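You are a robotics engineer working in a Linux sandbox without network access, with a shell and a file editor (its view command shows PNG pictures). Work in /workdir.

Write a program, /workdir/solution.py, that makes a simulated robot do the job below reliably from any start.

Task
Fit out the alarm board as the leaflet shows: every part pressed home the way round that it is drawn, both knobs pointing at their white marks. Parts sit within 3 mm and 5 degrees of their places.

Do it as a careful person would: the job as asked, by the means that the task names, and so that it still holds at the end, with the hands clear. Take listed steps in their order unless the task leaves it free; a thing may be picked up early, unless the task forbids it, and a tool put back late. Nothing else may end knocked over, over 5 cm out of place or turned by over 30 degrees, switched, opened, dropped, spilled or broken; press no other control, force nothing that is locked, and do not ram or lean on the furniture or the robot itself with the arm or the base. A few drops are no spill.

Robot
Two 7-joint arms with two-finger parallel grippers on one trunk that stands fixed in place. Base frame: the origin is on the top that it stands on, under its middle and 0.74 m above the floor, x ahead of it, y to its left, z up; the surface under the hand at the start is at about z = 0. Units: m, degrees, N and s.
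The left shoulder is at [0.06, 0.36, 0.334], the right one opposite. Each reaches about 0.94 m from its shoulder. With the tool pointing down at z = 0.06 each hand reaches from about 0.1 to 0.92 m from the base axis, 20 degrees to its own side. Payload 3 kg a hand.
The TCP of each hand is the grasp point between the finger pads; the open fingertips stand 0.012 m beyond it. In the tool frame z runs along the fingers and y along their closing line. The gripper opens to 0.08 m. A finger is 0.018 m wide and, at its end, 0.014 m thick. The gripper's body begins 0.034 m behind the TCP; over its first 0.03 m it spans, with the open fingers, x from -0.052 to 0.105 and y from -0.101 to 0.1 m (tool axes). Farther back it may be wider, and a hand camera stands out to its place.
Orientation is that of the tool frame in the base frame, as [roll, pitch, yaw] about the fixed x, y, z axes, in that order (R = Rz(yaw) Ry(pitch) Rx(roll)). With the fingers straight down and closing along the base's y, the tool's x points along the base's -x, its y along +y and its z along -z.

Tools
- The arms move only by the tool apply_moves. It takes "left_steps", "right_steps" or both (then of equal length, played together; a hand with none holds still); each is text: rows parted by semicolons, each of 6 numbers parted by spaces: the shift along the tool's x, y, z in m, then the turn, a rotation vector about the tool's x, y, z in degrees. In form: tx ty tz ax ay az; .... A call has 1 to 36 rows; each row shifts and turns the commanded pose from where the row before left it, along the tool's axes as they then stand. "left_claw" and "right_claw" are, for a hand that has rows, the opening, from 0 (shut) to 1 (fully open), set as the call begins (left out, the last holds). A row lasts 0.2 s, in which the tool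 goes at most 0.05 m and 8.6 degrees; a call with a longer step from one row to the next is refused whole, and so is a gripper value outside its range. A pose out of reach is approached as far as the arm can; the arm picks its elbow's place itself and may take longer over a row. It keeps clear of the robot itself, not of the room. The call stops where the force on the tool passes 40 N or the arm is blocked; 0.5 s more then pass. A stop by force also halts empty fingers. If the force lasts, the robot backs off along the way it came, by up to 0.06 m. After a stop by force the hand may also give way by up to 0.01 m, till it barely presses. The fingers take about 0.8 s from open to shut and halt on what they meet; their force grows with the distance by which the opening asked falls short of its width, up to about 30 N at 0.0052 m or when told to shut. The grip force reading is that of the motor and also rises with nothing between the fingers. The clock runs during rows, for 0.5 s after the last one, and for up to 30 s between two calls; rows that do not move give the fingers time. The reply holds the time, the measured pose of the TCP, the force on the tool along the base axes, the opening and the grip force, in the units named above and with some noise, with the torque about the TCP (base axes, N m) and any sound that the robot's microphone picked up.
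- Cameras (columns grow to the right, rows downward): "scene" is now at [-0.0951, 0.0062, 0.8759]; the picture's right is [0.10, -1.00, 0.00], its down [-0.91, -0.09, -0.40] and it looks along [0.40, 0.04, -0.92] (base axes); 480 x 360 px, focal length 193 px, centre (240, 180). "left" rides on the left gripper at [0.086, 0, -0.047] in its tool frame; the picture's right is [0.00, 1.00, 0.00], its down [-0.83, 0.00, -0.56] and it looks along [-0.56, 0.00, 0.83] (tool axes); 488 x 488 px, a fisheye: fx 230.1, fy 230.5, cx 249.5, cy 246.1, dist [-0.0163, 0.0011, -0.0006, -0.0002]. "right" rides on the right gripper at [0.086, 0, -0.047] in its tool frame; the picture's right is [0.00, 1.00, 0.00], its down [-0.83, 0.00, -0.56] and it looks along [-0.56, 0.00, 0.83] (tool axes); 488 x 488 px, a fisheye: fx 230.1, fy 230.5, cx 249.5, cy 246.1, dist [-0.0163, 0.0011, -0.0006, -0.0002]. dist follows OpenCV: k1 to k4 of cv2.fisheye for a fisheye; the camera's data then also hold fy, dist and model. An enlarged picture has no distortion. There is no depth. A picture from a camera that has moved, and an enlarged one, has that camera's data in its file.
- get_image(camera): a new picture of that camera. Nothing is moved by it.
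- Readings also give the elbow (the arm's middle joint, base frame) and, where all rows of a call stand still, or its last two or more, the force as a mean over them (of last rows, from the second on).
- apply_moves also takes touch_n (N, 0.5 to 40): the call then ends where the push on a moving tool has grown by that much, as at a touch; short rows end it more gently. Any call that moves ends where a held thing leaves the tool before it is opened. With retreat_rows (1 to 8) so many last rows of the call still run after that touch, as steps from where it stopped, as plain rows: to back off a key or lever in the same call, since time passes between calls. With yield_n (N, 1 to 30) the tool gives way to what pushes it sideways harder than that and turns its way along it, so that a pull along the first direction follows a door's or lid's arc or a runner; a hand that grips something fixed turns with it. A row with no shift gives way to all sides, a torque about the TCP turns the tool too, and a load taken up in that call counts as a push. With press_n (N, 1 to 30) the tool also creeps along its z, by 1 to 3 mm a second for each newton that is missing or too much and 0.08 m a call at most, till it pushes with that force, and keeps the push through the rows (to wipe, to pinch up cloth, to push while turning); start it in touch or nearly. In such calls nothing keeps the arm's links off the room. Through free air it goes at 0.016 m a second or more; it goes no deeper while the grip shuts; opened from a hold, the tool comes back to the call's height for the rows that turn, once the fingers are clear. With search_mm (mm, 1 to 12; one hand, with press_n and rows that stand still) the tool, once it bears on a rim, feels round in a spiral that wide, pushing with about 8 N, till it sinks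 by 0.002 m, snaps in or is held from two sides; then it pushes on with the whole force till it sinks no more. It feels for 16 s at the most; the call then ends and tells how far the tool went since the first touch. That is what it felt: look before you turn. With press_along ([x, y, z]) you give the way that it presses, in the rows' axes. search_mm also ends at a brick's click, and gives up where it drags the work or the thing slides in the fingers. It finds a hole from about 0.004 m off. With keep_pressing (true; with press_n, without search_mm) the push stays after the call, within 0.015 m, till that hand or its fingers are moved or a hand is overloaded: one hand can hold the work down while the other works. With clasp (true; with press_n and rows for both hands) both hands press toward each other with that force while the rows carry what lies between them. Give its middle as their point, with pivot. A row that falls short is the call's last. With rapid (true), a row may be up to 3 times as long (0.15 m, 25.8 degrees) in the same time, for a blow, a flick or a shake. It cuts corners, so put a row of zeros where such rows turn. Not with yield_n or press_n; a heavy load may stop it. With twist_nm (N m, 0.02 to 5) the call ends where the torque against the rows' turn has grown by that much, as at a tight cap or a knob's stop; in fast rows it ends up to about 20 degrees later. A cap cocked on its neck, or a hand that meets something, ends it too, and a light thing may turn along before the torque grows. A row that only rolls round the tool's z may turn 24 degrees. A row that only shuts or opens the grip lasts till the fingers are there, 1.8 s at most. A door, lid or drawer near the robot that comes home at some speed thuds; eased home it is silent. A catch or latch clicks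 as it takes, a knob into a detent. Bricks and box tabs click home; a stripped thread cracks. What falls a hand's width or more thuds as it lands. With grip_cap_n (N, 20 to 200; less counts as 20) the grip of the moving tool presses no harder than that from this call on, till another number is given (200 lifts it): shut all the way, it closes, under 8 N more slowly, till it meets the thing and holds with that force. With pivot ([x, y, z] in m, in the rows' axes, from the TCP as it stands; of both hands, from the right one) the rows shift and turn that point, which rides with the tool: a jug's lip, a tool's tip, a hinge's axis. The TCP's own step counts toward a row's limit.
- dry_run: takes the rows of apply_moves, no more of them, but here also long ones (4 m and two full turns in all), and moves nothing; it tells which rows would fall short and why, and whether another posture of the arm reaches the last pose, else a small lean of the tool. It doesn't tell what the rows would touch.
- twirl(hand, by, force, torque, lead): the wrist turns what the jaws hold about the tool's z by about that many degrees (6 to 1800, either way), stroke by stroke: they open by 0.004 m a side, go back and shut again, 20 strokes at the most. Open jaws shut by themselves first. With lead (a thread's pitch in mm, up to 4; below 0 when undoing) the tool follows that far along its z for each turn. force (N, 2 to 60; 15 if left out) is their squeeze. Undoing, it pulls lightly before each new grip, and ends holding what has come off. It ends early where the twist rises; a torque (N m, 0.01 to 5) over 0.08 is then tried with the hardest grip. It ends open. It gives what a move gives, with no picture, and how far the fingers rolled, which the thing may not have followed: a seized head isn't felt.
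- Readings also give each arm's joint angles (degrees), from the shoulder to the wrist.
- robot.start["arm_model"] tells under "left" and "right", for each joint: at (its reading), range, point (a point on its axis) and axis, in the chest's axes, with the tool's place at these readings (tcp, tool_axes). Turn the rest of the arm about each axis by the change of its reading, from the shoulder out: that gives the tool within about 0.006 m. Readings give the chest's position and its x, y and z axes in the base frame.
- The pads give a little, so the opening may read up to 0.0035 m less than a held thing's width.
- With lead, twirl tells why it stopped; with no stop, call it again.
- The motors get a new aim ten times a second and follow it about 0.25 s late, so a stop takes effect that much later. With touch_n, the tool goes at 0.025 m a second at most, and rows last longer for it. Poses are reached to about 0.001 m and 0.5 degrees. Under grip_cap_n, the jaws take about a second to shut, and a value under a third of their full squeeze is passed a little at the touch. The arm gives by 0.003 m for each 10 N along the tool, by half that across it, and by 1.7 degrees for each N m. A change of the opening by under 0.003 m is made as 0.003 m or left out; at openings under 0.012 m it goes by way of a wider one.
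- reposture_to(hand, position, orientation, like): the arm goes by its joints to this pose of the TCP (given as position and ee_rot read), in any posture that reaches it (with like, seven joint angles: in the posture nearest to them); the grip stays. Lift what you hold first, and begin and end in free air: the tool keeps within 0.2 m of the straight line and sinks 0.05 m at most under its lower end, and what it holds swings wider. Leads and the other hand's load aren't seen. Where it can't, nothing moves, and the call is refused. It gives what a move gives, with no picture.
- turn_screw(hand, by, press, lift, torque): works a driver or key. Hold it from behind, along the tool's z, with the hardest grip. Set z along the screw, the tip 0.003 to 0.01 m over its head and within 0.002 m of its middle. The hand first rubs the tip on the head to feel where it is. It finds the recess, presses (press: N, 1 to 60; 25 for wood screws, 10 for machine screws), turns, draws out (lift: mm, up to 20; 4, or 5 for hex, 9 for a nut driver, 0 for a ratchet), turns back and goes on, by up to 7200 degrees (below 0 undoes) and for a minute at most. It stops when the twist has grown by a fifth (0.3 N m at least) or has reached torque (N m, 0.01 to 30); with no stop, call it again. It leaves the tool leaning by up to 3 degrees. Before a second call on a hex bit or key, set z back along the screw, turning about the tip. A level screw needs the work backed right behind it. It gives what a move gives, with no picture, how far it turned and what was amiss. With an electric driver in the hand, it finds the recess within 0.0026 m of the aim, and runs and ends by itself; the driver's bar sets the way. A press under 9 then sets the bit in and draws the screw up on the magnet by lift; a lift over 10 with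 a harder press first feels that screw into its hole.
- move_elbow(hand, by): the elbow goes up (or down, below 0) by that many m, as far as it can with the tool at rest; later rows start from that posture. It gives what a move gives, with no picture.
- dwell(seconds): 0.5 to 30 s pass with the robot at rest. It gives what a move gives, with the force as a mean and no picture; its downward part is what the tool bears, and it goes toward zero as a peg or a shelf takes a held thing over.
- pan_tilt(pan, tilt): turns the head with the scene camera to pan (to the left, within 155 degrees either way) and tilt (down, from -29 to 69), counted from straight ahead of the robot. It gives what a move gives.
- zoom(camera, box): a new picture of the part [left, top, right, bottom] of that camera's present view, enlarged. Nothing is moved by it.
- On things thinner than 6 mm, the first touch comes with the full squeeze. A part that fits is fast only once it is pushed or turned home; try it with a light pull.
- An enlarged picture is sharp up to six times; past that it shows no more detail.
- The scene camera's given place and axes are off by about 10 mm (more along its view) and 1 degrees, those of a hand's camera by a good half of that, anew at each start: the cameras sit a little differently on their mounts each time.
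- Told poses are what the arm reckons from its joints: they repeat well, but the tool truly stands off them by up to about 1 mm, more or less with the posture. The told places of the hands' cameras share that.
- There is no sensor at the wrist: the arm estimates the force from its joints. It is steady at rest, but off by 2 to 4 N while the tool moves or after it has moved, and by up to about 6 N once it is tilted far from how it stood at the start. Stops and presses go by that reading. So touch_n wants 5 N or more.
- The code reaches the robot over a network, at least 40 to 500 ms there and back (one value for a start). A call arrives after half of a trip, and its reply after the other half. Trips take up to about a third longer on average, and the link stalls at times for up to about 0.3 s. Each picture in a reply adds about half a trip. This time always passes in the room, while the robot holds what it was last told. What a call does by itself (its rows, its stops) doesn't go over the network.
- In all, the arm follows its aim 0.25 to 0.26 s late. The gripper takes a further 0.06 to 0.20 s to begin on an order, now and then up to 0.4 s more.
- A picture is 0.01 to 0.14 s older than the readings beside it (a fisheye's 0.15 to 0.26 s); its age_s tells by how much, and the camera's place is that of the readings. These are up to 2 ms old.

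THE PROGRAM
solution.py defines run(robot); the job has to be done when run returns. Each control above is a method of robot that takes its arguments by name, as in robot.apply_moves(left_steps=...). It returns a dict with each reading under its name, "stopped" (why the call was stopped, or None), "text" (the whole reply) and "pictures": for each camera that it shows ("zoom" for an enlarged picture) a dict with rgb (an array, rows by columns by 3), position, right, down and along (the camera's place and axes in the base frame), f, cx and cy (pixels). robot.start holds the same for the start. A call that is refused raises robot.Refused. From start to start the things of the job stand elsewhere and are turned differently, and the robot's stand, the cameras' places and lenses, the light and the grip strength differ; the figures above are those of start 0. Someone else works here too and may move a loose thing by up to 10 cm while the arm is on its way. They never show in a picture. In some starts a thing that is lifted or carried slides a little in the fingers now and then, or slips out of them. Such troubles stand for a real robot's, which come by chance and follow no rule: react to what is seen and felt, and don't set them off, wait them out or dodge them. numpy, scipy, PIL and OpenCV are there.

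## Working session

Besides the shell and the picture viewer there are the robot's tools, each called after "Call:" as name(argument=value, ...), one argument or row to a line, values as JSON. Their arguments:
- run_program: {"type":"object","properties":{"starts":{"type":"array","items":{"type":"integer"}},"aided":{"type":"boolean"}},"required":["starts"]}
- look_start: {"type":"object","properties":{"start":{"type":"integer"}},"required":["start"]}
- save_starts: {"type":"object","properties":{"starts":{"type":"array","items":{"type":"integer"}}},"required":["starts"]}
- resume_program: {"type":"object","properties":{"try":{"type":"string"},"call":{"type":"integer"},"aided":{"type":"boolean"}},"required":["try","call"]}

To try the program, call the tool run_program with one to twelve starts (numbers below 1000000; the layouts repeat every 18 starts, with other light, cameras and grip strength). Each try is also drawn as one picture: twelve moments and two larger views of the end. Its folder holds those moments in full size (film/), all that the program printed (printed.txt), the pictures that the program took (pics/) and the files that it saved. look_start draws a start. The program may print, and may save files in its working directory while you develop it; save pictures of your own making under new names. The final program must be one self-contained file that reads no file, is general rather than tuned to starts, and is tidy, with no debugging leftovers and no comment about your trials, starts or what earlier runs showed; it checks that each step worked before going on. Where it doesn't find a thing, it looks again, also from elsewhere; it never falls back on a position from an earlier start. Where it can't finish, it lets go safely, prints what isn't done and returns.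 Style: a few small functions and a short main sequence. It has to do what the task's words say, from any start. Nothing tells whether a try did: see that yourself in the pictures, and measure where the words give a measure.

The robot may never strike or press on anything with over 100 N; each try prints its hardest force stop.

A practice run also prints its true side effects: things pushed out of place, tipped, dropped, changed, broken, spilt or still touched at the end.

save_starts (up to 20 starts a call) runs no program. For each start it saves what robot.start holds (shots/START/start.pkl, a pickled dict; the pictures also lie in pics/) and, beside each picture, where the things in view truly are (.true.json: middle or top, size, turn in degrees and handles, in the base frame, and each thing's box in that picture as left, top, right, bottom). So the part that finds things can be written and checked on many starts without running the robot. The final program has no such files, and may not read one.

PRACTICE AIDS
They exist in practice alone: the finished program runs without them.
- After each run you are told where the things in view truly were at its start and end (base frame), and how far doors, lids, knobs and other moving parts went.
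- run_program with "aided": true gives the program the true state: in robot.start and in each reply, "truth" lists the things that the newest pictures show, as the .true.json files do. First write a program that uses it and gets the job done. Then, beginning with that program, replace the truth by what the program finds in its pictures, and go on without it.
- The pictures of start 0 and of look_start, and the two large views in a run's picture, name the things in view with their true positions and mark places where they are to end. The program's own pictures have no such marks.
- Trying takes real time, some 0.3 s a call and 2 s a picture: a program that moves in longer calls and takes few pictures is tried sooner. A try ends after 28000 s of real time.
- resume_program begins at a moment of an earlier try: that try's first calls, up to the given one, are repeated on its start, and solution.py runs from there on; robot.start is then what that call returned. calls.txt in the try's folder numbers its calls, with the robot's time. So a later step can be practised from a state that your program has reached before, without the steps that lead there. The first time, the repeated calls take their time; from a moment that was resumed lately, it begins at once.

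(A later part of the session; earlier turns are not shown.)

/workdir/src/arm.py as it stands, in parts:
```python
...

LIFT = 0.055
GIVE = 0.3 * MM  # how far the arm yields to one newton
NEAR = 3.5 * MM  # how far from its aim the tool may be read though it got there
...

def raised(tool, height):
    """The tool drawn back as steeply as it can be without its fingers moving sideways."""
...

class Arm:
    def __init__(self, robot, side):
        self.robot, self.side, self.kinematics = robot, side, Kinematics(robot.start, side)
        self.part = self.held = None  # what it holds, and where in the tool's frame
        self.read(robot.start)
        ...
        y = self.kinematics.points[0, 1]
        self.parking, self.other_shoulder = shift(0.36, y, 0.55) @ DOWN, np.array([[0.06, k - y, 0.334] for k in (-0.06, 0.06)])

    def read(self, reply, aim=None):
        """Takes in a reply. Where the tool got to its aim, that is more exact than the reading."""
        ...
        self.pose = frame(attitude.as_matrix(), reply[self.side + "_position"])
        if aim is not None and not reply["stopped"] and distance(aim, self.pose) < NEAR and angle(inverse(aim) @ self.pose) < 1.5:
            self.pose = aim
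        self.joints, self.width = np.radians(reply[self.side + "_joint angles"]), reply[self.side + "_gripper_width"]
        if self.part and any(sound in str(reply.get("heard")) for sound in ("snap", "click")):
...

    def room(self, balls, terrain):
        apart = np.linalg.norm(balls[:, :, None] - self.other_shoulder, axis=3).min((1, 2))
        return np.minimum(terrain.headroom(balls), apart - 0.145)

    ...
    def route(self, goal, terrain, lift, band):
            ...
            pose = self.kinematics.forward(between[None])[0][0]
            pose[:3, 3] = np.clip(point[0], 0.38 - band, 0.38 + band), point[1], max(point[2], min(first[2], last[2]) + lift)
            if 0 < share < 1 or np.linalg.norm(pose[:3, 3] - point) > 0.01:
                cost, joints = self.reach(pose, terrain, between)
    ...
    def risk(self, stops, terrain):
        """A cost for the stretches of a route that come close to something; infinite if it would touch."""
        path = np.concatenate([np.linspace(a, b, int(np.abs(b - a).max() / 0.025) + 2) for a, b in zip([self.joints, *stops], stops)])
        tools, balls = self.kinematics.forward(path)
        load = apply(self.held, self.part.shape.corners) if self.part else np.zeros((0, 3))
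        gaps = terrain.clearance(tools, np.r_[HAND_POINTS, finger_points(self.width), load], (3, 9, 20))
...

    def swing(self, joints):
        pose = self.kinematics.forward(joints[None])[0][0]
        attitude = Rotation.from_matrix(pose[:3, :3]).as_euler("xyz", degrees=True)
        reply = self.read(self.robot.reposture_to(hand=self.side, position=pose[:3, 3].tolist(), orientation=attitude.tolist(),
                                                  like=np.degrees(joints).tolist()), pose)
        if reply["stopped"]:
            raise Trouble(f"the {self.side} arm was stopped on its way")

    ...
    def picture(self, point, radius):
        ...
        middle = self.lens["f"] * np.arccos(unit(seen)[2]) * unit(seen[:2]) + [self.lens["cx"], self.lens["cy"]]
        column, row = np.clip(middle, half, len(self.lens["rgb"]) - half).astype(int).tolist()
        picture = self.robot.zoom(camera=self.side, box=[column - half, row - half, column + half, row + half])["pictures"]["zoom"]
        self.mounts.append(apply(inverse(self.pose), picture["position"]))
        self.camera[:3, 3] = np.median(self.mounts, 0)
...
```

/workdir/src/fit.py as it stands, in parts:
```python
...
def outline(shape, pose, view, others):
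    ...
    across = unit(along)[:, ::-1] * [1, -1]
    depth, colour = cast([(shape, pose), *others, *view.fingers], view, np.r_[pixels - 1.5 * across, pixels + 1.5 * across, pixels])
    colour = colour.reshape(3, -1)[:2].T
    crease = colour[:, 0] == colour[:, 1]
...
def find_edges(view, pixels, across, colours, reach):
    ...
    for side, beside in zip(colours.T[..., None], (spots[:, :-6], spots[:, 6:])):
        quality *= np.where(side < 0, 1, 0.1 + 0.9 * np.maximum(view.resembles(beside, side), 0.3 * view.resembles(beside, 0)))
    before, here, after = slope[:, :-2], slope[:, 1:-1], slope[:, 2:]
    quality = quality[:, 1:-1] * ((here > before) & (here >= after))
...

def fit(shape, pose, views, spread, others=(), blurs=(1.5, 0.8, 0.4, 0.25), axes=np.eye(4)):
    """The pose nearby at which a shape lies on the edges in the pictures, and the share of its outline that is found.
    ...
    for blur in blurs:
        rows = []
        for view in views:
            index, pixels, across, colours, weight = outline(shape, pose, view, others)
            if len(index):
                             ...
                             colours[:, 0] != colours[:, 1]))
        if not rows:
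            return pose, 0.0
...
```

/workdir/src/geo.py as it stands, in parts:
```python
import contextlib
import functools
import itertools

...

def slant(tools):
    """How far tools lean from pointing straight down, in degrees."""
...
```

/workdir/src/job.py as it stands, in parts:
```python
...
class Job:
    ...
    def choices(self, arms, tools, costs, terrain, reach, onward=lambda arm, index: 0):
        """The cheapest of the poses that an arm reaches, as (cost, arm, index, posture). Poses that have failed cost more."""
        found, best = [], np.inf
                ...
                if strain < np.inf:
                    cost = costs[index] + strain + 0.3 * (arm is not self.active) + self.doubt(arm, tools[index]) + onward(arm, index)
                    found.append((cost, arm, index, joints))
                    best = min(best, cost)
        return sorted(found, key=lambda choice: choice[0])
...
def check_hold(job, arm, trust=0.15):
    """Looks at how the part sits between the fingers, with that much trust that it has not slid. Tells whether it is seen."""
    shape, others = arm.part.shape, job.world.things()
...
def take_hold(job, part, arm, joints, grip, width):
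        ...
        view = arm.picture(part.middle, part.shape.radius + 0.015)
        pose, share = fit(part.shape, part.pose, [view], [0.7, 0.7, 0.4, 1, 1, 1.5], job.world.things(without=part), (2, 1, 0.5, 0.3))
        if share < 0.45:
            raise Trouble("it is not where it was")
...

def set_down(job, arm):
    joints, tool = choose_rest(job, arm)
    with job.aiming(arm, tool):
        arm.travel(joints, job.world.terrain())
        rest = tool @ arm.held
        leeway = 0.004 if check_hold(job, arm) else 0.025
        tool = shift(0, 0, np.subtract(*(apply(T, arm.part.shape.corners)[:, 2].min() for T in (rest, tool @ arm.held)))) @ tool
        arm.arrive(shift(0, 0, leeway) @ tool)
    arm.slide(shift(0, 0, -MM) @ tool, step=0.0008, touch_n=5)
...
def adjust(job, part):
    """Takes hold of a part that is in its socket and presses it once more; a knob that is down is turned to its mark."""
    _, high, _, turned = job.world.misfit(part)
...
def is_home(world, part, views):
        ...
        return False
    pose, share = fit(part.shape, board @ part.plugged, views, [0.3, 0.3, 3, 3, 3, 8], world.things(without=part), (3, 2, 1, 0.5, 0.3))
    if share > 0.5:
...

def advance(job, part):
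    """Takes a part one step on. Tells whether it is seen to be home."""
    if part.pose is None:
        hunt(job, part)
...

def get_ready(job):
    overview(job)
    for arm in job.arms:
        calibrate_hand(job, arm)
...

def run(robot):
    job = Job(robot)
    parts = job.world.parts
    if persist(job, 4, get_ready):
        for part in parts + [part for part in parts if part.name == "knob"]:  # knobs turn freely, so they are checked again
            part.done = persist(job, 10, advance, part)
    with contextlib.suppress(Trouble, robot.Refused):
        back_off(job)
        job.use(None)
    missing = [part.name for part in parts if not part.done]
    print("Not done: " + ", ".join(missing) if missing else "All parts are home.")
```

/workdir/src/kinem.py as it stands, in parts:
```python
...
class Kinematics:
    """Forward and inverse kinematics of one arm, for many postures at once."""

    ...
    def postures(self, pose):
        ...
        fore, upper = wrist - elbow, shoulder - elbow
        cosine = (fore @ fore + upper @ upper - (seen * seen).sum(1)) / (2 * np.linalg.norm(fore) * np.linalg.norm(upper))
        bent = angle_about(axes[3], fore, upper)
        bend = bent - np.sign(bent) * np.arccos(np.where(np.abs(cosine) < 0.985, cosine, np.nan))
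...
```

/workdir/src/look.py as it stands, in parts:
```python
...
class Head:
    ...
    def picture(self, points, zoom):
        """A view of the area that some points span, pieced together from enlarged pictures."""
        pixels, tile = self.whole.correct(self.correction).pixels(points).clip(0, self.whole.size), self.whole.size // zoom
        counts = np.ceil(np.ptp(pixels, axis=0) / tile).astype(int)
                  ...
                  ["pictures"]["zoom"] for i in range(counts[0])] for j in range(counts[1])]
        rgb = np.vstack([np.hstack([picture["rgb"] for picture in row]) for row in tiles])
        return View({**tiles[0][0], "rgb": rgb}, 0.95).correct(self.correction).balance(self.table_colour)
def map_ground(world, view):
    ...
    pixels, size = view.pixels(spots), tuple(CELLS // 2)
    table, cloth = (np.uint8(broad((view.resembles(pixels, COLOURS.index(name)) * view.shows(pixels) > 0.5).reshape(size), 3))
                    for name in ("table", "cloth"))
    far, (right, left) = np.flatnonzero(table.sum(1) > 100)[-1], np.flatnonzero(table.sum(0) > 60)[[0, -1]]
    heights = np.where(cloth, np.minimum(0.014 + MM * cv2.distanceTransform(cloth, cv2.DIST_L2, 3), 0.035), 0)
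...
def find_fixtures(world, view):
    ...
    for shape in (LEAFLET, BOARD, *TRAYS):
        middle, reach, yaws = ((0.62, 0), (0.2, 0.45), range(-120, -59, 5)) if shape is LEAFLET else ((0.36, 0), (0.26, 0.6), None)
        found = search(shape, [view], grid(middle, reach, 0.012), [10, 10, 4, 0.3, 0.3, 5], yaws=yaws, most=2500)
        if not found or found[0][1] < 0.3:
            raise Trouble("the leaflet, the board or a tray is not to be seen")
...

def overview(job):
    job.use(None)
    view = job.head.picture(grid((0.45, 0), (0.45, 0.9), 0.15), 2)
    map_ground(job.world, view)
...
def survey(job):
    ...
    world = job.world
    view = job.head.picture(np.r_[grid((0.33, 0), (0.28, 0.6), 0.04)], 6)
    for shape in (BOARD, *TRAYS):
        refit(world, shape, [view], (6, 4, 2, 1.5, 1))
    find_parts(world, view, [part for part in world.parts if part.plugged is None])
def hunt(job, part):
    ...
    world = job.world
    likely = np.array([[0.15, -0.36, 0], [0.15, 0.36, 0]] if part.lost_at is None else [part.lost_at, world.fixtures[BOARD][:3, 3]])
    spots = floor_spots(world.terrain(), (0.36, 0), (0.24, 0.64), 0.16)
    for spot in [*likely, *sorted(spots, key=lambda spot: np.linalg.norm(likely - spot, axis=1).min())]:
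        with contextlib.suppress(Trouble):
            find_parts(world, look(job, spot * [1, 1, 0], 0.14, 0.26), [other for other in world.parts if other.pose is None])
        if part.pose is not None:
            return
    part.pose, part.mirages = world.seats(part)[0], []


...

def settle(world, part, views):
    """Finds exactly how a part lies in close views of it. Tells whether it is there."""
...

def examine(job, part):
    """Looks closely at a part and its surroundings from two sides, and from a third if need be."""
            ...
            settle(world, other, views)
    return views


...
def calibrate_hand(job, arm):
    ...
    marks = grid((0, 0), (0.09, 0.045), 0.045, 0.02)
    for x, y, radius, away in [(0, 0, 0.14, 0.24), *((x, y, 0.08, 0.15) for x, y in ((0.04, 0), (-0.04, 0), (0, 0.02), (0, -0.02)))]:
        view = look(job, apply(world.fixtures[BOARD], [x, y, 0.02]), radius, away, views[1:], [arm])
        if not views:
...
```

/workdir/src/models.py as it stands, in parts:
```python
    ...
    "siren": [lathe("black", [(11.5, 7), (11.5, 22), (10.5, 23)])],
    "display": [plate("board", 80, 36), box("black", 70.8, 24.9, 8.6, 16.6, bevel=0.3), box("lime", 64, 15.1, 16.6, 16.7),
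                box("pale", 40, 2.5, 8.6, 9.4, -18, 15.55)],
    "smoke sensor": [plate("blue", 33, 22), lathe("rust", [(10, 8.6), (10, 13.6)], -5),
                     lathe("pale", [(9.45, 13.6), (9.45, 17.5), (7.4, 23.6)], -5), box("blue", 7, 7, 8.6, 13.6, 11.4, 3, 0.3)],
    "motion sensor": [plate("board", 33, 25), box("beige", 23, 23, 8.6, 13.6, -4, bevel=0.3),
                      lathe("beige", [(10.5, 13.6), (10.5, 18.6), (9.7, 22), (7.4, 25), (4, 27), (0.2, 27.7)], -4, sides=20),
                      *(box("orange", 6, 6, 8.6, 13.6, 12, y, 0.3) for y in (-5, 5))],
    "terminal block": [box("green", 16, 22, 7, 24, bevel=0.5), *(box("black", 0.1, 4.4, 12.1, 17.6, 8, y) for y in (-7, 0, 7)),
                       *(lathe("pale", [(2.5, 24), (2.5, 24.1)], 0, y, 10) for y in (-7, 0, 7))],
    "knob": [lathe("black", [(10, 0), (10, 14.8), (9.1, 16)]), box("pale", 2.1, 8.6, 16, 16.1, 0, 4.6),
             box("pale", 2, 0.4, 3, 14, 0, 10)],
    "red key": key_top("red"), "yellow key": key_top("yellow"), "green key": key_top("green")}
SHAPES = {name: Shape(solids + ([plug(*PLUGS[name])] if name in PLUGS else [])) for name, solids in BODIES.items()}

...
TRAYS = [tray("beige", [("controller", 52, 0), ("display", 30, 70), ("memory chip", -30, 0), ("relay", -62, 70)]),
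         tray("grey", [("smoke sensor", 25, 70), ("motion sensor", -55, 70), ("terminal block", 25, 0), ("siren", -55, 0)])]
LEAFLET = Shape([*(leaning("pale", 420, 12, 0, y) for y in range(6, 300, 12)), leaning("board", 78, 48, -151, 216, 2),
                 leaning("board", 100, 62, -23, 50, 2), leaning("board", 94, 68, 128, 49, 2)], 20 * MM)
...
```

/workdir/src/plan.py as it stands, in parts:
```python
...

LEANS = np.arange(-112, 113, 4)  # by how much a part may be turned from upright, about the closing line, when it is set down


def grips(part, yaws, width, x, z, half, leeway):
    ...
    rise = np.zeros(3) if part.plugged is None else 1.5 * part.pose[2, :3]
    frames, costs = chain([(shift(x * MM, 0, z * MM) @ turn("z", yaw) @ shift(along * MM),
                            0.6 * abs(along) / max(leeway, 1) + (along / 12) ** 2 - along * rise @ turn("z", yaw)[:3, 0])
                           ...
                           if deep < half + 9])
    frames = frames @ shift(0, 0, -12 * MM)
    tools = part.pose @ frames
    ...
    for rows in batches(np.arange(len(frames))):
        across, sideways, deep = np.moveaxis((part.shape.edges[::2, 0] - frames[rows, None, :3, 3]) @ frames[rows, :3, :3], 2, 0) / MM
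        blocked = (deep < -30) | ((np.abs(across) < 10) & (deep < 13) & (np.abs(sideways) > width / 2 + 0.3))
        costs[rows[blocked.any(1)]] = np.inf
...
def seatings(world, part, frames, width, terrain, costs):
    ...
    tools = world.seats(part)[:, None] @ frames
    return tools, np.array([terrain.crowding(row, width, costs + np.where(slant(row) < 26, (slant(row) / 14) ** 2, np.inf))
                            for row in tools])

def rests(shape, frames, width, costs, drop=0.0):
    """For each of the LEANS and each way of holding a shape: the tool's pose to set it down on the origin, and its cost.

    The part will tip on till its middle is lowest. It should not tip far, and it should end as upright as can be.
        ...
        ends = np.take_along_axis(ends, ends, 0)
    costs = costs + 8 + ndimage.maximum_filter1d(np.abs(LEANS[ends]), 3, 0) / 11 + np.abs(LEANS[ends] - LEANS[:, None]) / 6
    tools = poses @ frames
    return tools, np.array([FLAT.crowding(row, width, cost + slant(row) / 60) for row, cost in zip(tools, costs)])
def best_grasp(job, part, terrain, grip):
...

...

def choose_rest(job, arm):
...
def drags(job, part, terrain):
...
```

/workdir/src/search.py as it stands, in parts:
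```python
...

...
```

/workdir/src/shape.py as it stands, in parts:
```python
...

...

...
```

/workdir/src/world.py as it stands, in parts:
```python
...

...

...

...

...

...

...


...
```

```bash
cd /workdir && python3 - <<'E'
from ed import *
p='src/geo.py'
sub(p,'import contextlib\nimport functools\n','''"""Fits out the alarm board as its leaflet shows.

Every thing of the job is modelled as a few coloured solids, found in the pictures by its colours and measured by its
edges. The board serves to calibrate the cameras. Then the parts are taken in the leaflet's order: each is looked at
closely, gripped, stood upright first if it has fallen over, lined up over its socket by the hand's camera, pressed till
it snaps in, and looked at again. Arms move by routes that are checked against a height map of the table.

Poses are 4 x 4 frames. Lengths are in metres and angles in degrees, unless noted.
"""
import contextlib
''')
sub(p,'''def slant(tools):''','''def lowest(pose, points):
    """The height of the lowest of the points of a thing in that pose."""
    return apply(pose, points)[:, 2].min()


def slant(tools):''')

p='src/shape.py'
between(p,'''    return [(colour, np.array([[x + a * (length / 2 - inset)''','\n\nclass Shape','''    rings = [[[x + a * (length / 2 - inset), y + b * (width / 2 - inset), z] for inset, z in section]
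             for a, b in corners]
    return [(colour, np.array(rings[k] + rings[k - 1]) * MM) for k in range(4)]
''')
between(p,'''                around = [mask for mask in (~inside''','''                if inside.sum() > 5''','''                beside = ~inside & (seen >= 0) & (away < 5.5)
                outside = (seen < 0) & (away < 9) & (COLOURS[colour] != "pale")
                around = [mask for mask in (beside, outside) if mask.sum() > 0.1 * inside.sum()]
''')

p='src/models.py'
between(p,'''    "display": [plate("board", 80, 36)''','''    "knob": [lathe''','''    "display": [plate("board", 80, 36), box("black", 70.8, 24.9, 8.6, 16.6, bevel=0.3),
                box("lime", 64, 15.1, 16.6, 16.7), box("pale", 40, 2.5, 8.6, 9.4, -18, 15.55)],
    "smoke sensor": [plate("blue", 33, 22), lathe("rust", [(10, 8.6), (10, 13.6)], -5),
                     lathe("pale", [(9.45, 13.6), (9.45, 17.5), (7.4, 23.6)], -5),
                     box("blue", 7, 7, 8.6, 13.6, 11.4, 3, 0.3)],
    "motion sensor": [plate("board", 33, 25), box("beige", 23, 23, 8.6, 13.6, -4, bevel=0.3),
                      lathe("beige", [(10.5, 13.6), (10.5, 18.6), (9.7, 22), (7.4, 25), (4, 27), (0.2, 27.7)], -4,
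                            sides=20),
                      *(box("orange", 6, 6, 8.6, 13.6, 12, y, 0.3) for y in (-5, 5))],
    "terminal block": [box("green", 16, 22, 7, 24, bevel=0.5),
                       *(box("black", 0.1, 4.4, 12.1, 17.6, 8, y) for y in (-7, 0, 7)),
                       *(lathe("pale", [(2.5, 24), (2.5, 24.1)], 0, y, 10) for y in (-7, 0, 7))],
''')
sub(p,'''("motion sensor", -55, 70), ("terminal block", 25, 0), ("siren", -55, 0)])]''','''("motion sensor", -55, 70), ("terminal block", 25, 0),
                       ("siren", -55, 0)])]''')

p='src/view.py'
sub(p,'''        self.maps = np.array([cv2.convertScaleAbs(np.float32(layer), alpha=255) for layer in likenesses(self.image, self.scale)])
''','''        layers = likenesses(self.image, self.scale)
        self.maps = np.array([cv2.convertScaleAbs(np.float32(layer), alpha=255) for layer in layers])
''')
between(p,'''        if level not in self.levels:''','''        column, row = np.moveaxis(((pixels + 0.5)''','''        if level > 1 and level not in self.levels:
            small = (cv2.resize(layer, None, fx=1 / level, fy=1 / level, interpolation=cv2.INTER_AREA)
                     for layer in self.maps)
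            self.levels[level] = np.array([cv2.GaussianBlur(layer, (0, 0), 0.8) for layer in small])
        maps = self.levels.get(level, self.maps)
''')

p='src/fit.py'
sub(p,'''    depth, colour = cast([(shape, pose), *others, *view.fingers], view, np.r_[pixels - 1.5 * across, pixels + 1.5 * across, pixels])
''','''    probes = np.r_[pixels - 1.5 * across, pixels + 1.5 * across, pixels]
    depth, colour = cast([(shape, pose), *others, *view.fingers], view, probes)
''')
sub(p,'''        quality *= np.where(side < 0, 1, 0.1 + 0.9 * np.maximum(view.resembles(beside, side), 0.3 * view.resembles(beside, 0)))
''','''        likeness = np.maximum(view.resembles(beside, side), 0.3 * view.resembles(beside, COLOURS.index("black")))
        quality *= np.where(side < 0, 1, 0.1 + 0.9 * likeness)
''')
sub(p,'''def fit(shape, pose, views, spread''','''def edge_misses(shape, pose, view, others, blur):
    """What a view tells of a shape's pose, or None.

    For each edge point that shows: how it moves with the pose and where edges lie near it (both in units of the blur),
    how good these are, the point's weight, and whether it parts two colours.
    """
    index, pixels, across, colours, weight = outline(shape, pose, view, others)
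    if not len(index):
        return None
    T, points, width = inverse(view.pose) @ pose, shape.edges[index, 0], max(blur * MM * view.scale, 1.0)
    slope = np.c_[across * view.f, (across * (view.middle - pixels)).sum(1)] / apply(T, points)[:, 2:] @ T[:3, :3]
    slopes = np.c_[slope, np.cross(points - shape.centre, slope)]
    offsets, quality = find_edges(view, pixels, across, colours, int(2.5 * width) + 3)
    return slopes / width, offsets / width, quality, weight, colours[:, 0] != colours[:, 1]


def fit(shape, pose, views, spread''')
between(p,'''        rows = []
        for view in views:
            index, pixels, across, colours, weight = outline''','''        if not rows:''','''        rows = [row for row in (edge_misses(shape, pose, view, others, blur) for view in views) if row]
''')

p='src/search.py'
sub(p,'''"""How much of the pictures a shape explains by its colours, less what speaks against it, in units of its own size."""''','''"""How much of the pictures a shape explains by its colours, less what speaks against it, against its own size."""''')
sub(p,'''"""How much of a shape's edges the pictures show, less what they lack of them, in units of its own girth."""''','''"""How much of a shape's edges the pictures show, less what they lack of them, against its own girth."""''')
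sub(p,'''-apply(attitude, shape.corners)[:, 2].min()) @ attitude''','''-lowest(attitude, shape.corners)) @ attitude''')

p='src/kinem.py'
sub(p,'''        cosine = (fore @ fore + upper @ upper - (seen * seen).sum(1)) / (2 * np.linalg.norm(fore) * np.linalg.norm(upper))
''','''        squares = fore @ fore, upper @ upper
        cosine = (sum(squares) - (seen * seen).sum(1)) / (2 * np.sqrt(np.prod(squares)))
''')
sub(p,'"""Forward and inverse kinematics of one arm, for many postures at once."""','"""Forward and inverse kinematics of one arm, for many postures at once. Joint angles are in radians."""')

p='src/world.py'
sub(p,'''    points = np.array(list(itertools.product(*(np.linspace(a, b, int(np.ceil((b - a) / step)) + 1) for a, b in (x, y, z)))))
''','''    spans = (np.linspace(a, b, int(np.ceil((b - a) / step)) + 1) for a, b in (x, y, z))
    points = np.array(list(itertools.product(*spans)))
''')
sub(p,'''            disc = cv2.getStructuringElement(cv2.MORPH_ELLIPSE if abs(margin) < 8 else cv2.MORPH_RECT, (2 * abs(margin) + 1,) * 2)
''','''            form = cv2.MORPH_ELLIPSE if abs(margin) < 8 else cv2.MORPH_RECT
            disc = cv2.getStructuringElement(form, (2 * abs(margin) + 1,) * 2)
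''')
sub(p,'''        return tuple((((points[..., k] - CORNER[k]) / (size * MM)) + 0.5).astype(int).clip(0, CELLS[k] // size - 1) for k in (0, 1))
''','''        return tuple(((points[..., k] - CORNER[k]) / (size * MM) + 0.5).astype(int).clip(0, CELLS[k] // size - 1)
                     for k in (0, 1))
''')
sub(p,'''"""Adds to the costs of poses for how tight they are with that width in the hand; infinite where it would touch."""''','''"""Adds to the costs of poses for how tight they are with that width in the hand; infinite at a touch."""''')
sub(p,'''        for points, margins, heights in ((finger_points(width), (1, 2, 4), (0.3, 0.9, 1.9)), (HAND_POINTS, (5, 12, 25), (1, 3, 3))):
''','''        for points, margins, heights in ((finger_points(width), (1, 2, 4), (0.3, 0.9, 1.9)),
                                         (HAND_POINTS, (5, 12, 25), (1, 3, 3))):
''')
sub(p,'''        x, y = (np.float32(CORNER[k] + 0.01 * (cells[k][..., None] + np.arange(-10, 11)) - balls[..., k, None]) for k in (0, 1))
''','''        x, y = (np.float32(CORNER[k] + 0.01 * (cells[k][..., None] + np.arange(-10, 11)) - balls[..., k, None])
                for k in (0, 1))
''')
sub(p,'''        self.snapped, self.presses, self.done = False, 0, False  # whether it was heard to snap in, and how often it was helped
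        self.lost_at, self.mirages = None, []  # where it was last, and where it was not, though it seemed to be
''','''        self.snapped, self.presses = False, 0  # whether it was heard to snap in, and how often it was pressed again
        self.lost_at, self.mirages = None, []  # where it was last, and where it was not, though it seemed to be
        self.done = False
''')
sub(p,'''    def pressed(self):
''','''    def pressed(self):
        """Whether it has snapped in, or has been pressed so often that it must have."""
''')
sub(p,'''GAP = 2.5 * MM
''','''GAP = 2.5 * MM  # how far each finger stands off a part before it closes
''')
sub(p,'''CORNER, CELLS = np.array([-0.3, -1.1]), np.array([1300, 2200])
''','''CORNER, CELLS = np.array([-0.3, -1.1]), np.array([1300, 2200])  # where the height map begins, and its size in mm
''')

p='src/arm.py'
sub(p,'LIFT = 0.055\n','LIFT = 0.055  # the height from which a hand comes straight down\n')
between(p,'''        self.parking, self.other_shoulder =''','''    def read''','''        self.parking = shift(0.36, y, 0.55) @ DOWN
        self.other_shoulder = np.array([[0.06, side - y, 0.334] for side in (-0.06, 0.06)])

''')
sub(p,'''        if aim is not None and not reply["stopped"] and distance(aim, self.pose) < NEAR and angle(inverse(aim) @ self.pose) < 1.5:
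            self.pose = aim
''','''        if aim is not None and not reply["stopped"]:
            if distance(aim, self.pose) < NEAR and angle(inverse(aim) @ self.pose) < 1.5:
                self.pose = aim
''')
sub(p,'''            pose[:3, 3] = np.clip(point[0], 0.38 - band, 0.38 + band), point[1], max(point[2], min(first[2], last[2]) + lift)
''','''            height = max(point[2], min(first[2], last[2]) + lift)
            pose[:3, 3] = np.clip(point[0], 0.38 - band, 0.38 + band), point[1], height
''')
sub(p,'''        path = np.concatenate([np.linspace(a, b, int(np.abs(b - a).max() / 0.025) + 2) for a, b in zip([self.joints, *stops], stops)])
''','''        path = np.concatenate([np.linspace(a, b, int(np.abs(b - a).max() / 0.025) + 2)
                               for a, b in zip([self.joints, *stops], stops)])
''')
between(p,'''        reply = self.read(self.robot.reposture_to(''','''            raise Trouble(f"the {self.side} arm was stopped''','''        reply = self.robot.reposture_to(hand=self.side, position=pose[:3, 3].tolist(), orientation=attitude.tolist(),
                                        like=np.degrees(joints).tolist())
        if self.read(reply, pose)["stopped"]:
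''')
sub(p,'''        picture = self.robot.zoom(camera=self.side, box=[column - half, row - half, column + half, row + half])["pictures"]["zoom"]
''','''        picture = enlarge(self.robot, self.side, [column - half, row - half, column + half, row + half])
''')
sub(p,'''column, row = np.clip(middle, half, len(self.lens["rgb"]) - half).astype(int).tolist()''','''column, row = np.clip(middle, half, len(self.lens["rgb"]) - half).astype(int)''')
sub(p,'''def raised(tool, height):''','''def enlarge(robot, camera, box):
    return robot.zoom(camera=camera, box=[int(edge) for edge in box])["pictures"]["zoom"]


def raised(tool, height):''')
sub(p,'''class Arm:
''','''class Arm:
    """One arm: where it is, what it holds, how it gets somewhere and what its camera sees."""

''')
sub(p,'''    def room(self, balls, terrain):
''','''    def room(self, balls, terrain):
        """For rows of balls that cover the arm, their least distance from the ground and the other shoulder."""
''')
sub(p,'''    def swing(self, joints):
''','''    def swing(self, joints):
        """Takes the arm straight to a posture."""
''')

p='src/look.py'
between(p,'''        pixels, tile = self.whole.correct''','''        rgb = np.vstack''','''        size = self.whole.size
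        pixels, tile = self.whole.correct(self.correction).pixels(points).clip(0, size), size // zoom
        counts = np.ceil(np.ptp(pixels, axis=0) / tile).astype(int)
        corner = np.clip((pixels.min(0) + pixels.max(0) - counts * tile) / 2, 0, size - counts * tile).astype(int)
        tiles = [[enlarge(self.robot, "scene", np.r_[corner + tile * (i, j), corner + tile * (i + 1, j + 1)])
                  for i in range(counts[0])] for j in range(counts[1])]
''')
between(p,'''    table, cloth = (np.uint8(broad(''','''    far, (right, left)''','''    masks = (view.shows(pixels) & (view.resembles(pixels, COLOURS.index(name)) > 0.5) for name in ("table", "cloth"))
    table, cloth = (np.uint8(broad(mask.reshape(size), 3)) for mask in masks)
''')
between(p,'''        middle, reach, yaws = ((0.62, 0)''','''        if not found or''','''        if shape is LEAFLET:
            spots, yaws = grid((0.62, 0), (0.2, 0.45), 0.012), range(-120, -59, 5)
        else:
            spots, yaws = grid((0.36, 0), (0.26, 0.6), 0.012), None
        found = search(shape, [view], spots, [10, 10, 4, 0.3, 0.3, 5], yaws=yaws, most=2500)
''')
sub(p,'''def overview(job):
''','''def overview(job):
    """Finds the large things with the scene camera."""
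''')
sub(p,'np.r_[grid((0.33, 0), (0.28, 0.6), 0.04)]','grid((0.33, 0), (0.28, 0.6), 0.04)')
sub(p,'''    likely = np.array([[0.15, -0.36, 0], [0.15, 0.36, 0]] if part.lost_at is None else [part.lost_at, world.fixtures[BOARD][:3, 3]])
''','''    hidden = [[0.15, -0.36, 0], [0.15, 0.36, 0]]
    likely = np.array(hidden if part.lost_at is None else [part.lost_at, world.fixtures[BOARD][:3, 3]])
''')
sub(p,'''            find_parts(world, look(job, spot * [1, 1, 0], 0.14, 0.26), [other for other in world.parts if other.pose is None])
''','''            view = look(job, spot * [1, 1, 0], 0.14, 0.26)
            find_parts(world, view, [other for other in world.parts if other.pose is None])
''')
sub(p,'''    part.pose, part.mirages = world.seats(part)[0], []
''','''    part.pose, part.mirages = world.seats(part)[0], []  # it may be in its socket
''')
between(p,'''def settle(world, part, views):''','''def examine''','''def neighbouring(shape, pose, views, terrain):
    """A pose, and others near it and with any side up at which the colours speak for a shape."""
    spots = floor_spots(terrain, apply(pose, shape.centre)[:2], 0.021, 3 * MM)
    return [pose] + [guess for guess, _ in search(shape, views, spots, [3, 3, 3, 15, 15, 15], SLANTS, most=100)]


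def flipped(shape, pose, views, others):
    """The likeliest of the poses in which the body of a shape stays where it is, but is turned over or round."""
    body = shift(*(shape.solids[0][1].min(0) + shape.solids[0][1].max(0)) / 2)
    guesses = [pose @ body @ twist(flip) @ inverse(body) for flip in FLIPS]
    return sorted(guesses, key=lambda guess: -evidence(shape, guess, views, others))[:8]


def settle(world, part, views):
    """Finds exactly how a part lies in close views of it. Tells whether it is there."""
    shape, others, terrain = part.shape, world.things(without=part), world.terrain(without=part)
    pose, rated = part.pose, []
    for guess_from, setting in ((neighbouring, terrain), (neighbouring, terrain), (flipped, others)):
        for guess in guess_from(shape, pose, views, setting):
            pose, share = fit(shape, guess, views, [3, 3, 3, 10, 10, 10], others, (2.5, 1.5, 0.8, 0.4, 0.3))
            corners = apply(pose, shape.corners)
            share *= (corners[:, 2] - terrain.height(corners, -4).clip(max=0.014)).min() > -3 * MM
            rating = share + evidence(shape, pose, views, others)
            merit = rating + crispness(shape, pose, views, others) + 0.05 * pose[2, 2]
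            rated.append((merit, share > 0.5 and rating > 0.8, pose))
        _, found, pose = max(rated, key=lambda row: row[0])
    if found:
        world.put(part, pose)
    return found


''')
between(p,'''        for shape in (BOARD, *TRAYS):
            beside =''','''    return views
''','''        for shape in (BOARD, *TRAYS) if len(views) == 2 else ():
            beside = (np.abs(apply(inverse(world.fixtures[shape]), part.middle)) < shape.corners.max(0) + 0.04).all()
            if beside and refit(world, shape, views, (3, 2, 1, 0.5)) is None and part.plugged is not None:
                raise Trouble("the board is not where it was")
    part.mirages.pop()
    for other in world.parts:
        loose = other is not part and other.pose is not None and other.plugged is None
        if loose and np.linalg.norm(other.middle - part.middle) < 0.06:
            settle(world, other, views)
''')
sub(p,'''    for x, y, radius, away in [(0, 0, 0.14, 0.24), *((x, y, 0.08, 0.15) for x, y in ((0.04, 0), (-0.04, 0), (0, 0.02), (0, -0.02)))]:
''','''    for x, y in ((0, 0), (0.04, 0), (-0.04, 0), (0, 0.02), (0, -0.02)):
        radius, away = (0.08, 0.15) if views else (0.14, 0.24)
''')

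p='src/plan.py'
sub(p,'''LEANS = np.arange(-112, 113, 4)  # by how much a part may be turned from upright, about the closing line, when it is set down
''','''LEANS = np.arange(-112, 113, 4)  # how far from upright, about the closing line, a part may be when it is set down
DEPTHS = (2.4, 3, 3.8, 5, 6.5, 8.5, 11, 14)  # how far the fingertips may reach down the gripped faces, in mm
''')
between(p,'''    frames, costs = chain([(shift(x * MM, 0, z * MM) @ turn("z", yaw) @ shift(along * MM),''','''    frames = frames @ shift(0, 0, -12 * MM)''','''    spots = [(shift(x * MM, 0, z * MM) @ turn("z", yaw) @ shift(along * MM),
              0.6 * abs(along) / max(leeway, 1) + (along / 12) ** 2 - along * rise @ turn("z", yaw)[:3, 0])
             for yaw in yaws for along in offsets]
    tilts = [(turn("y", tilt) @ DOWN, 0) for tilt in range(-180, 180, 9 if yaws is ROUND else 4)]
    depths = [(shift(0, 0, (deep - half) * MM), (6 / deep) ** 2) for deep in DEPTHS if deep < half + 9]
    frames, costs = chain(spots, tilts, depths)
''')
sub(p,'''        across, sideways, deep = np.moveaxis((part.shape.edges[::2, 0] - frames[rows, None, :3, 3]) @ frames[rows, :3, :3], 2, 0) / MM
''','''        seen = (part.shape.edges[::2, 0] - frames[rows, None, :3, 3]) @ frames[rows, :3, :3]
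        across, sideways, deep = np.moveaxis(seen, 2, 0) / MM
''')
between(p,'''    return tools, np.array([terrain.crowding(row, width, costs + np.where''','\n\ndef rests','''    costs = costs + np.where(slant(tools) < 26, (slant(tools) / 14) ** 2, np.inf)
    return tools, np.array([terrain.crowding(row, width, cost) for row, cost in zip(tools, costs)])
''')
sub(p,'''"""For each of the LEANS and each way of holding a shape: the tool's pose to set it down on the origin, and its cost.''','''"""For each of the LEANS and each way of holding a shape: the tool's pose to set it on the origin, and its cost.''')
sub(p,'''    costs = costs + 8 + ndimage.maximum_filter1d(np.abs(LEANS[ends]), 3, 0) / 11 + np.abs(LEANS[ends] - LEANS[:, None]) / 6
''','''    askew, tipping = ndimage.maximum_filter1d(np.abs(LEANS[ends]), 3, 0), np.abs(LEANS[ends] - LEANS[:, None])
    costs = costs + 8 + askew / 11 + tipping / 6
''')
between(p,'''def choose_rest(job, arm):''','''        costs = terrain.crowding(tools, arm.width, costs + 3''','''def free_spots(job, arm, terrain):
    """The best places to set the held part down, with their costs: level, roomy, and near the hand and the board."""
    spots = floor_spots(terrain, (0.33, 0), (0.2, 0.5), 0.02)
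    tight, roomy = (terrain.height(spots, margin) - terrain.height(spots, -margin) < MM
                    for margin in (int(arm.part.shape.radius / MM) + extra for extra in (3, 18)))
    costs = np.where(tight, 1.5 * ~roomy, np.inf) + 2 * (terrain.height(spots, 112) > 0.05)
    costs += 2 * job.visits(spots, 0.05) + 2 * np.linalg.norm(spots - arm.pose[:3, 3], axis=1)
    costs += 5 * np.linalg.norm(spots - [0.36, job.world.fixtures[BOARD][1, 3], 0], axis=1)
    costs += 25 * np.maximum(0, 0.28 - spots[:, 0])
    return [(shift(*spots[k]), costs[k]) for k in np.argsort(costs)[:60]]


def choose_rest(job, arm):
    """A posture and the tool's pose below it to set the held part down on a free spot."""
    terrain, shape = job.world.terrain(), arm.part.shape
    places, yaws = free_spots(job, arm, terrain), [(turn("z", yaw), 0) for yaw in range(0, 360, 24)]
    for drop in (0, 0.005, 0.012):
        holds, costs = (row[:, 0] for row in rests(shape, inverse(arm.held)[None], arm.width, np.zeros(1), drop))
        tools, costs = chain(places, yaws, [(holds[k], costs[k]) for k in np.argsort(costs)[:4]])
''')
sub(p,'''    ways = np.array([apply(turn("z", yaw), [far, 0, 0]) for yaw in range(0, 360, 15) for far in (0.015, 0.03, 0.05, 0.07)])
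''','''    ways = np.array([far * turn("z", yaw)[:3, 0] for yaw in range(0, 360, 15) for far in (0.015, 0.03, 0.05, 0.07)])
''')
sub(p,'''"""An arm, its posture above a part, the tool's pose with its shut fingers on the part and a shift for it, or None."""''','''"""An arm, its posture above a part, the tool's pose with shut fingers on the part and a shift for it, or None."""''')
sub(p,'''terrain, Arm.reach_down, lambda arm, k: arm.reach_down(way @ tools[k], terrain)[0])''','''terrain, Arm.reach_down,
                            lambda arm, k: arm.reach_down(way @ tools[k], terrain)[0])''')

p='src/job.py'
sub(p,'''        """The cheapest of the poses that an arm reaches, as (cost, arm, index, posture). Poses that have failed cost more."""''','''        """The cheapest of the poses that an arm reaches, as (cost, arm, index, posture)."""''')
sub(p,'''                    cost = costs[index] + strain + 0.3 * (arm is not self.active) + self.doubt(arm, tools[index]) + onward(arm, index)
''','''                    cost = costs[index] + strain + 0.3 * (arm is not self.active)
                    cost += self.doubt(arm, tools[index]) + onward(arm, index)
''')
sub(p,'''    """Looks at how the part sits between the fingers, with that much trust that it has not slid. Tells whether it is seen."""''','''    """Looks how the part sits in the fingers, with that much trust that it has not slid. Tells whether it is seen."""''')
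sub(p,'''        pose, share = fit(part.shape, part.pose, [view], [0.7, 0.7, 0.4, 1, 1, 1.5], job.world.things(without=part), (2, 1, 0.5, 0.3))
''','''        others = job.world.things(without=part)
        pose, share = fit(part.shape, part.pose, [view], [0.7, 0.7, 0.4, 1, 1, 1.5], others, (2, 1, 0.5, 0.3))
''')
sub(p,'''def set_down(job, arm):
''','''def set_down(job, arm):
    """Sets the held part down on a free spot, as upright as it can be."""
''')
sub(p,'''        rest = tool @ arm.held
''','''        floor = lowest(tool @ arm.held, arm.part.shape.corners)
''')
sub(p,'''        tool = shift(0, 0, np.subtract(*(apply(T, arm.part.shape.corners)[:, 2].min() for T in (rest, tool @ arm.held)))) @ tool
''','''        tool = shift(0, 0, floor - lowest(tool @ arm.held, arm.part.shape.corners)) @ tool
''')
sub(p,'''"""Takes hold of a part that is in its socket and presses it once more; a knob that is down is turned to its mark."""''','''"""Takes hold of a part in its socket and presses it once more; a knob that is down is turned to its mark."""''')
between(p,'''    pose, share = fit(part.shape, board @ part.plugged''','\n\ndef advance','''    others = world.things(without=part)
    pose, share = fit(part.shape, board @ part.plugged, views, [0.3, 0.3, 3, 3, 3, 8], others, (3, 2, 1, 0.5, 0.3))
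    if share <= 0.5:
        return False
    world.put(part, level(board) @ inverse(board) @ pose)
    aside, high, tipped, turned = world.misfit(part)
    seated = aside < 1.5 * MM and high < 1.2 * MM and tipped < 3
    return part.pressed and seated and abs(turned) < (2 if part.name == "knob" else 4)
''')
sub(p,'''def get_ready(job):
''','''def get_ready(job):
    """Calibrates the cameras and finds everything."""
''')
sub(p,'''    if persist(job, 4, get_ready):
        for part in parts + [part for part in parts if part.name == "knob"]:  # knobs turn freely, so they are checked again
''','''    knobs = [part for part in parts if part.name == "knob"]
    if persist(job, 4, get_ready):
        for part in parts + knobs:  # knobs turn freely, so they are checked again at the end
''')
E
./build.sh; awk 'length>120{print NR": "$0}' solution.py; python3 mem.py; sed -n '/^def fit/,$p' src/fit.py; python3 - <<'E'
import ast,re
src=open('/workdir/solution.py').read(); t=ast.parse(src)
names=[n.name for n in ast.walk(t) if isinstance(n,(ast.FunctionDef,ast.ClassDef))]+[x.id for n in t.body if isinstance(n,ast.Assign) for x in ast.walk(n.targets[0]) if isinstance(x,ast.Name)]+[a.asname or a.name for n in t.body if isinstance(n,(ast.Import,ast.ImportFrom)) for a in n.names]
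print([n for n in names if len(re.findall(r'\b%s\b'%n,src))<2])
E
```

```text
1738 solution.py
import hwm 132 anon 65 file 51
loaded hwm 176 anon 122 file 53
view [1920  720] hwm 248 anon 160 file 55 0.322756178
find hwm 248 anon 182 file 58 19.871230449000002
mem[458.8 303.1  11.2] con[291.4 217.9  15.1] rel[385.2 321.8  12.9] sir[393.9 -98.4  13.8] dis[424.1 210.3  13.7] smo[ 381.6 -157.9   15.8] mot[ 369.9 -224.1   18.8] ter[ 301.4 -215.7   13.2] kno[247.2 326.1  13.8] kno[239.1 273.8  14.7] red[ 245.7 -284.    12.5] yel[ 284.8 -285.    12. ] gre[ 136.1 -237.4    6.8]
siren hwm 248 anon 164 file 58 8.128424698 [ 0.  0. 23.][173.87  46.59  -0.  ]
display hwm 248 anon 138 file 58 0.6223794890000001 [ 0.  0. 22.][127.28 127.28  -0.  ]
motion sensor hwm 248 anon 138 file 58 2.752645758 [-0.   0.  14.1][  0. 180.   0.]
knob hwm 248 anon 154 file 58 1.743506472 [ 0.   0.  20.5][166.3   68.88  -0.  ]
knob hwm 248 anon 154 file 58 1.9556920149999968 [ 0.   0.  20.5][166.3   68.88  -0.  ]
def fit(shape, pose, views, spread, others=(), blurs=(1.5, 0.8, 0.4, 0.25), axes=np.eye(4)):
    """The pose nearby at which a shape lies on the edges in the pictures, and the share of its outline that is found.

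    spread is how far the pose may be off, in mm and degrees along the axes; blurs are the mm that each round forgives.
    """
    stiffness = np.kron(np.eye(2), axes[:3, :3].T @ pose[:3, :3]) / metric(spread)[:, None]
    prior, moved = stiffness.T @ stiffness, np.zeros(6)
    for blur in blurs:
        rows = [row for row in (edge_misses(shape, pose, view, others, blur) for view in views) if row]
        if not rows:
            return pose, 0.0
        (slopes, offsets, quality, weight, border), step = map(np.concatenate, zip(*rows)), np.zeros(6)
        for width in np.geomspace(1, 0.65, 8):
            miss = offsets - (slopes @ step)[:, None]
            match = quality * np.exp(-0.5 * (miss / width) ** 2)
            share = match / (match.sum(1, keepdims=True) + 0.08) * weight[:, None] / (3 * width) ** 2
            step = step + np.linalg.solve((slopes.T * share.sum(1)) @ slopes + prior,
                                          slopes.T @ (share * miss).sum(1) - prior @ (moved + step))
        pose, moved = nudge(shape, pose, step[None])[0], moved + step
    near = (quality * np.exp(-0.5 * miss ** 2)).max(1)
    return pose, float(np.average(1.1 * near / (near + 0.1), weights=weight * border + 1e-9))
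['run']
```

```bash
cd /workdir && python3 - <<'E'
from ed import *
p='src/fit.py'
sub(p,'''            match = quality * np.exp(-0.5 * (miss / width) ** 2)
            share = match / (match.sum(1, keepdims=True) + 0.08)''','''            likely = quality * np.exp(-0.5 * (miss / width) ** 2)
            share = likely / (likely.sum(1, keepdims=True) + 0.08)''')
p='src/world.py'
sub(p,'''            part.plugged = inverse(self.fixtures[BOARD]) @ pose
''','''            part.plugged = inverse(self.fixtures[BOARD]) @ pose
        elif part.snapped and np.linalg.norm(part.middle - apply(self.seats(part)[0], part.shape.centre)) < 8 * MM:
            part.plugged = part.place  # what has snapped in is fast, and must not be lifted
''')
p='src/job.py'
sub(p,'''def run(robot):''','''def finish(job):
    """Leaves both hands empty and clear."""
    back_off(job)
    job.use(None)
    return True


def run(robot):''')
sub(p,'''    with contextlib.suppress(Trouble, robot.Refused):
        back_off(job)
        job.use(None)
''','''    persist(job, 3, finish)
''')
E
./build.sh debug.py; sed -n '/^def is_home/,$p' src/job.py
```

```text
1855 solution.py
def is_home(world, part, views):
    """Whether views show a part, which has been pressed, in its seat."""
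    board = refit(world, BOARD, views, (2, 1, 0.5, 0.3))
    if board is None or part.plugged is None:
        return False
    others = world.things(without=part)
    pose, share = fit(part.shape, board @ part.plugged, views, [0.3, 0.3, 3, 3, 3, 8], others, (3, 2, 1, 0.5, 0.3))
    if share <= 0.5:
        return False
    world.put(part, level(board) @ inverse(board) @ pose)
    aside, high, tipped, turned = world.misfit(part)
    seated = aside < 1.5 * MM and high < 1.2 * MM and tipped < 3
    return part.pressed and seated and abs(turned) < (2 if part.name == "knob" else 4)


def advance(job, part):
    """Takes a part one step on. Tells whether it is seen to be home."""
    if part.pose is None:
        hunt(job, part)
    views = examine(job, part)
    if part.plugged is None:
        fetch(job, part)
    elif is_home(job.world, part, views):
        return True
    else:
        adjust(job, part)
    return part.plugged is not None and is_home(job.world, part, [job.active.picture(part.middle, 0.06)])


def back_off(job):
    """Gets the hand at work clear and empty, with what it held set down."""
    arm = job.active
    if arm:
        if arm.pose[2, 3] < 0.075:
            arm.slide(raised(arm.pose, 0.08 - arm.pose[2, 3]))
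        if arm.pose[0, 3] < 0.25:
            arm.slide(shift(0.02) @ arm.pose)
        if arm.part and arm.width > 0.01:
            set_down(job, arm)
        arm.part = None


def persist(job, tries, step, *args):
    """Repeats a step till it tells that it is done; after any trouble, all is looked for anew."""
    job.setbacks = []
    for _ in range(tries):
        try:
            if job.unsure:
                back_off(job)
                (survey if job.head.calibrated else overview)(job)
                job.unsure = False
            if step(job, *args):
                return True
        except (Trouble, job.robot.Refused) as trouble:
            print("Trying again:", trouble)
            job.unsure = True
    return False


def get_ready(job):
    """Calibrates the cameras and finds everything."""
    overview(job)
    for arm in job.arms:
        calibrate_hand(job, arm)
    calibrate_head(job)
    survey(job)
    return True


def finish(job):
    """Leaves both hands empty and clear."""
    back_off(job)
    job.use(None)
    return True


def run(robot):
    job = Job(robot)
    parts = job.world.parts
    knobs = [part for part in parts if part.name == "knob"]
    if persist(job, 4, get_ready):
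        for part in parts + knobs:  # knobs turn freely, so they are checked again at the end
            part.done = persist(job, 10, advance, part)
    persist(job, 3, finish)
    missing = [part.name for part in parts if not part.done]
    print("Not done: " + ", ".join(missing) if missing else "All parts are home.")
```

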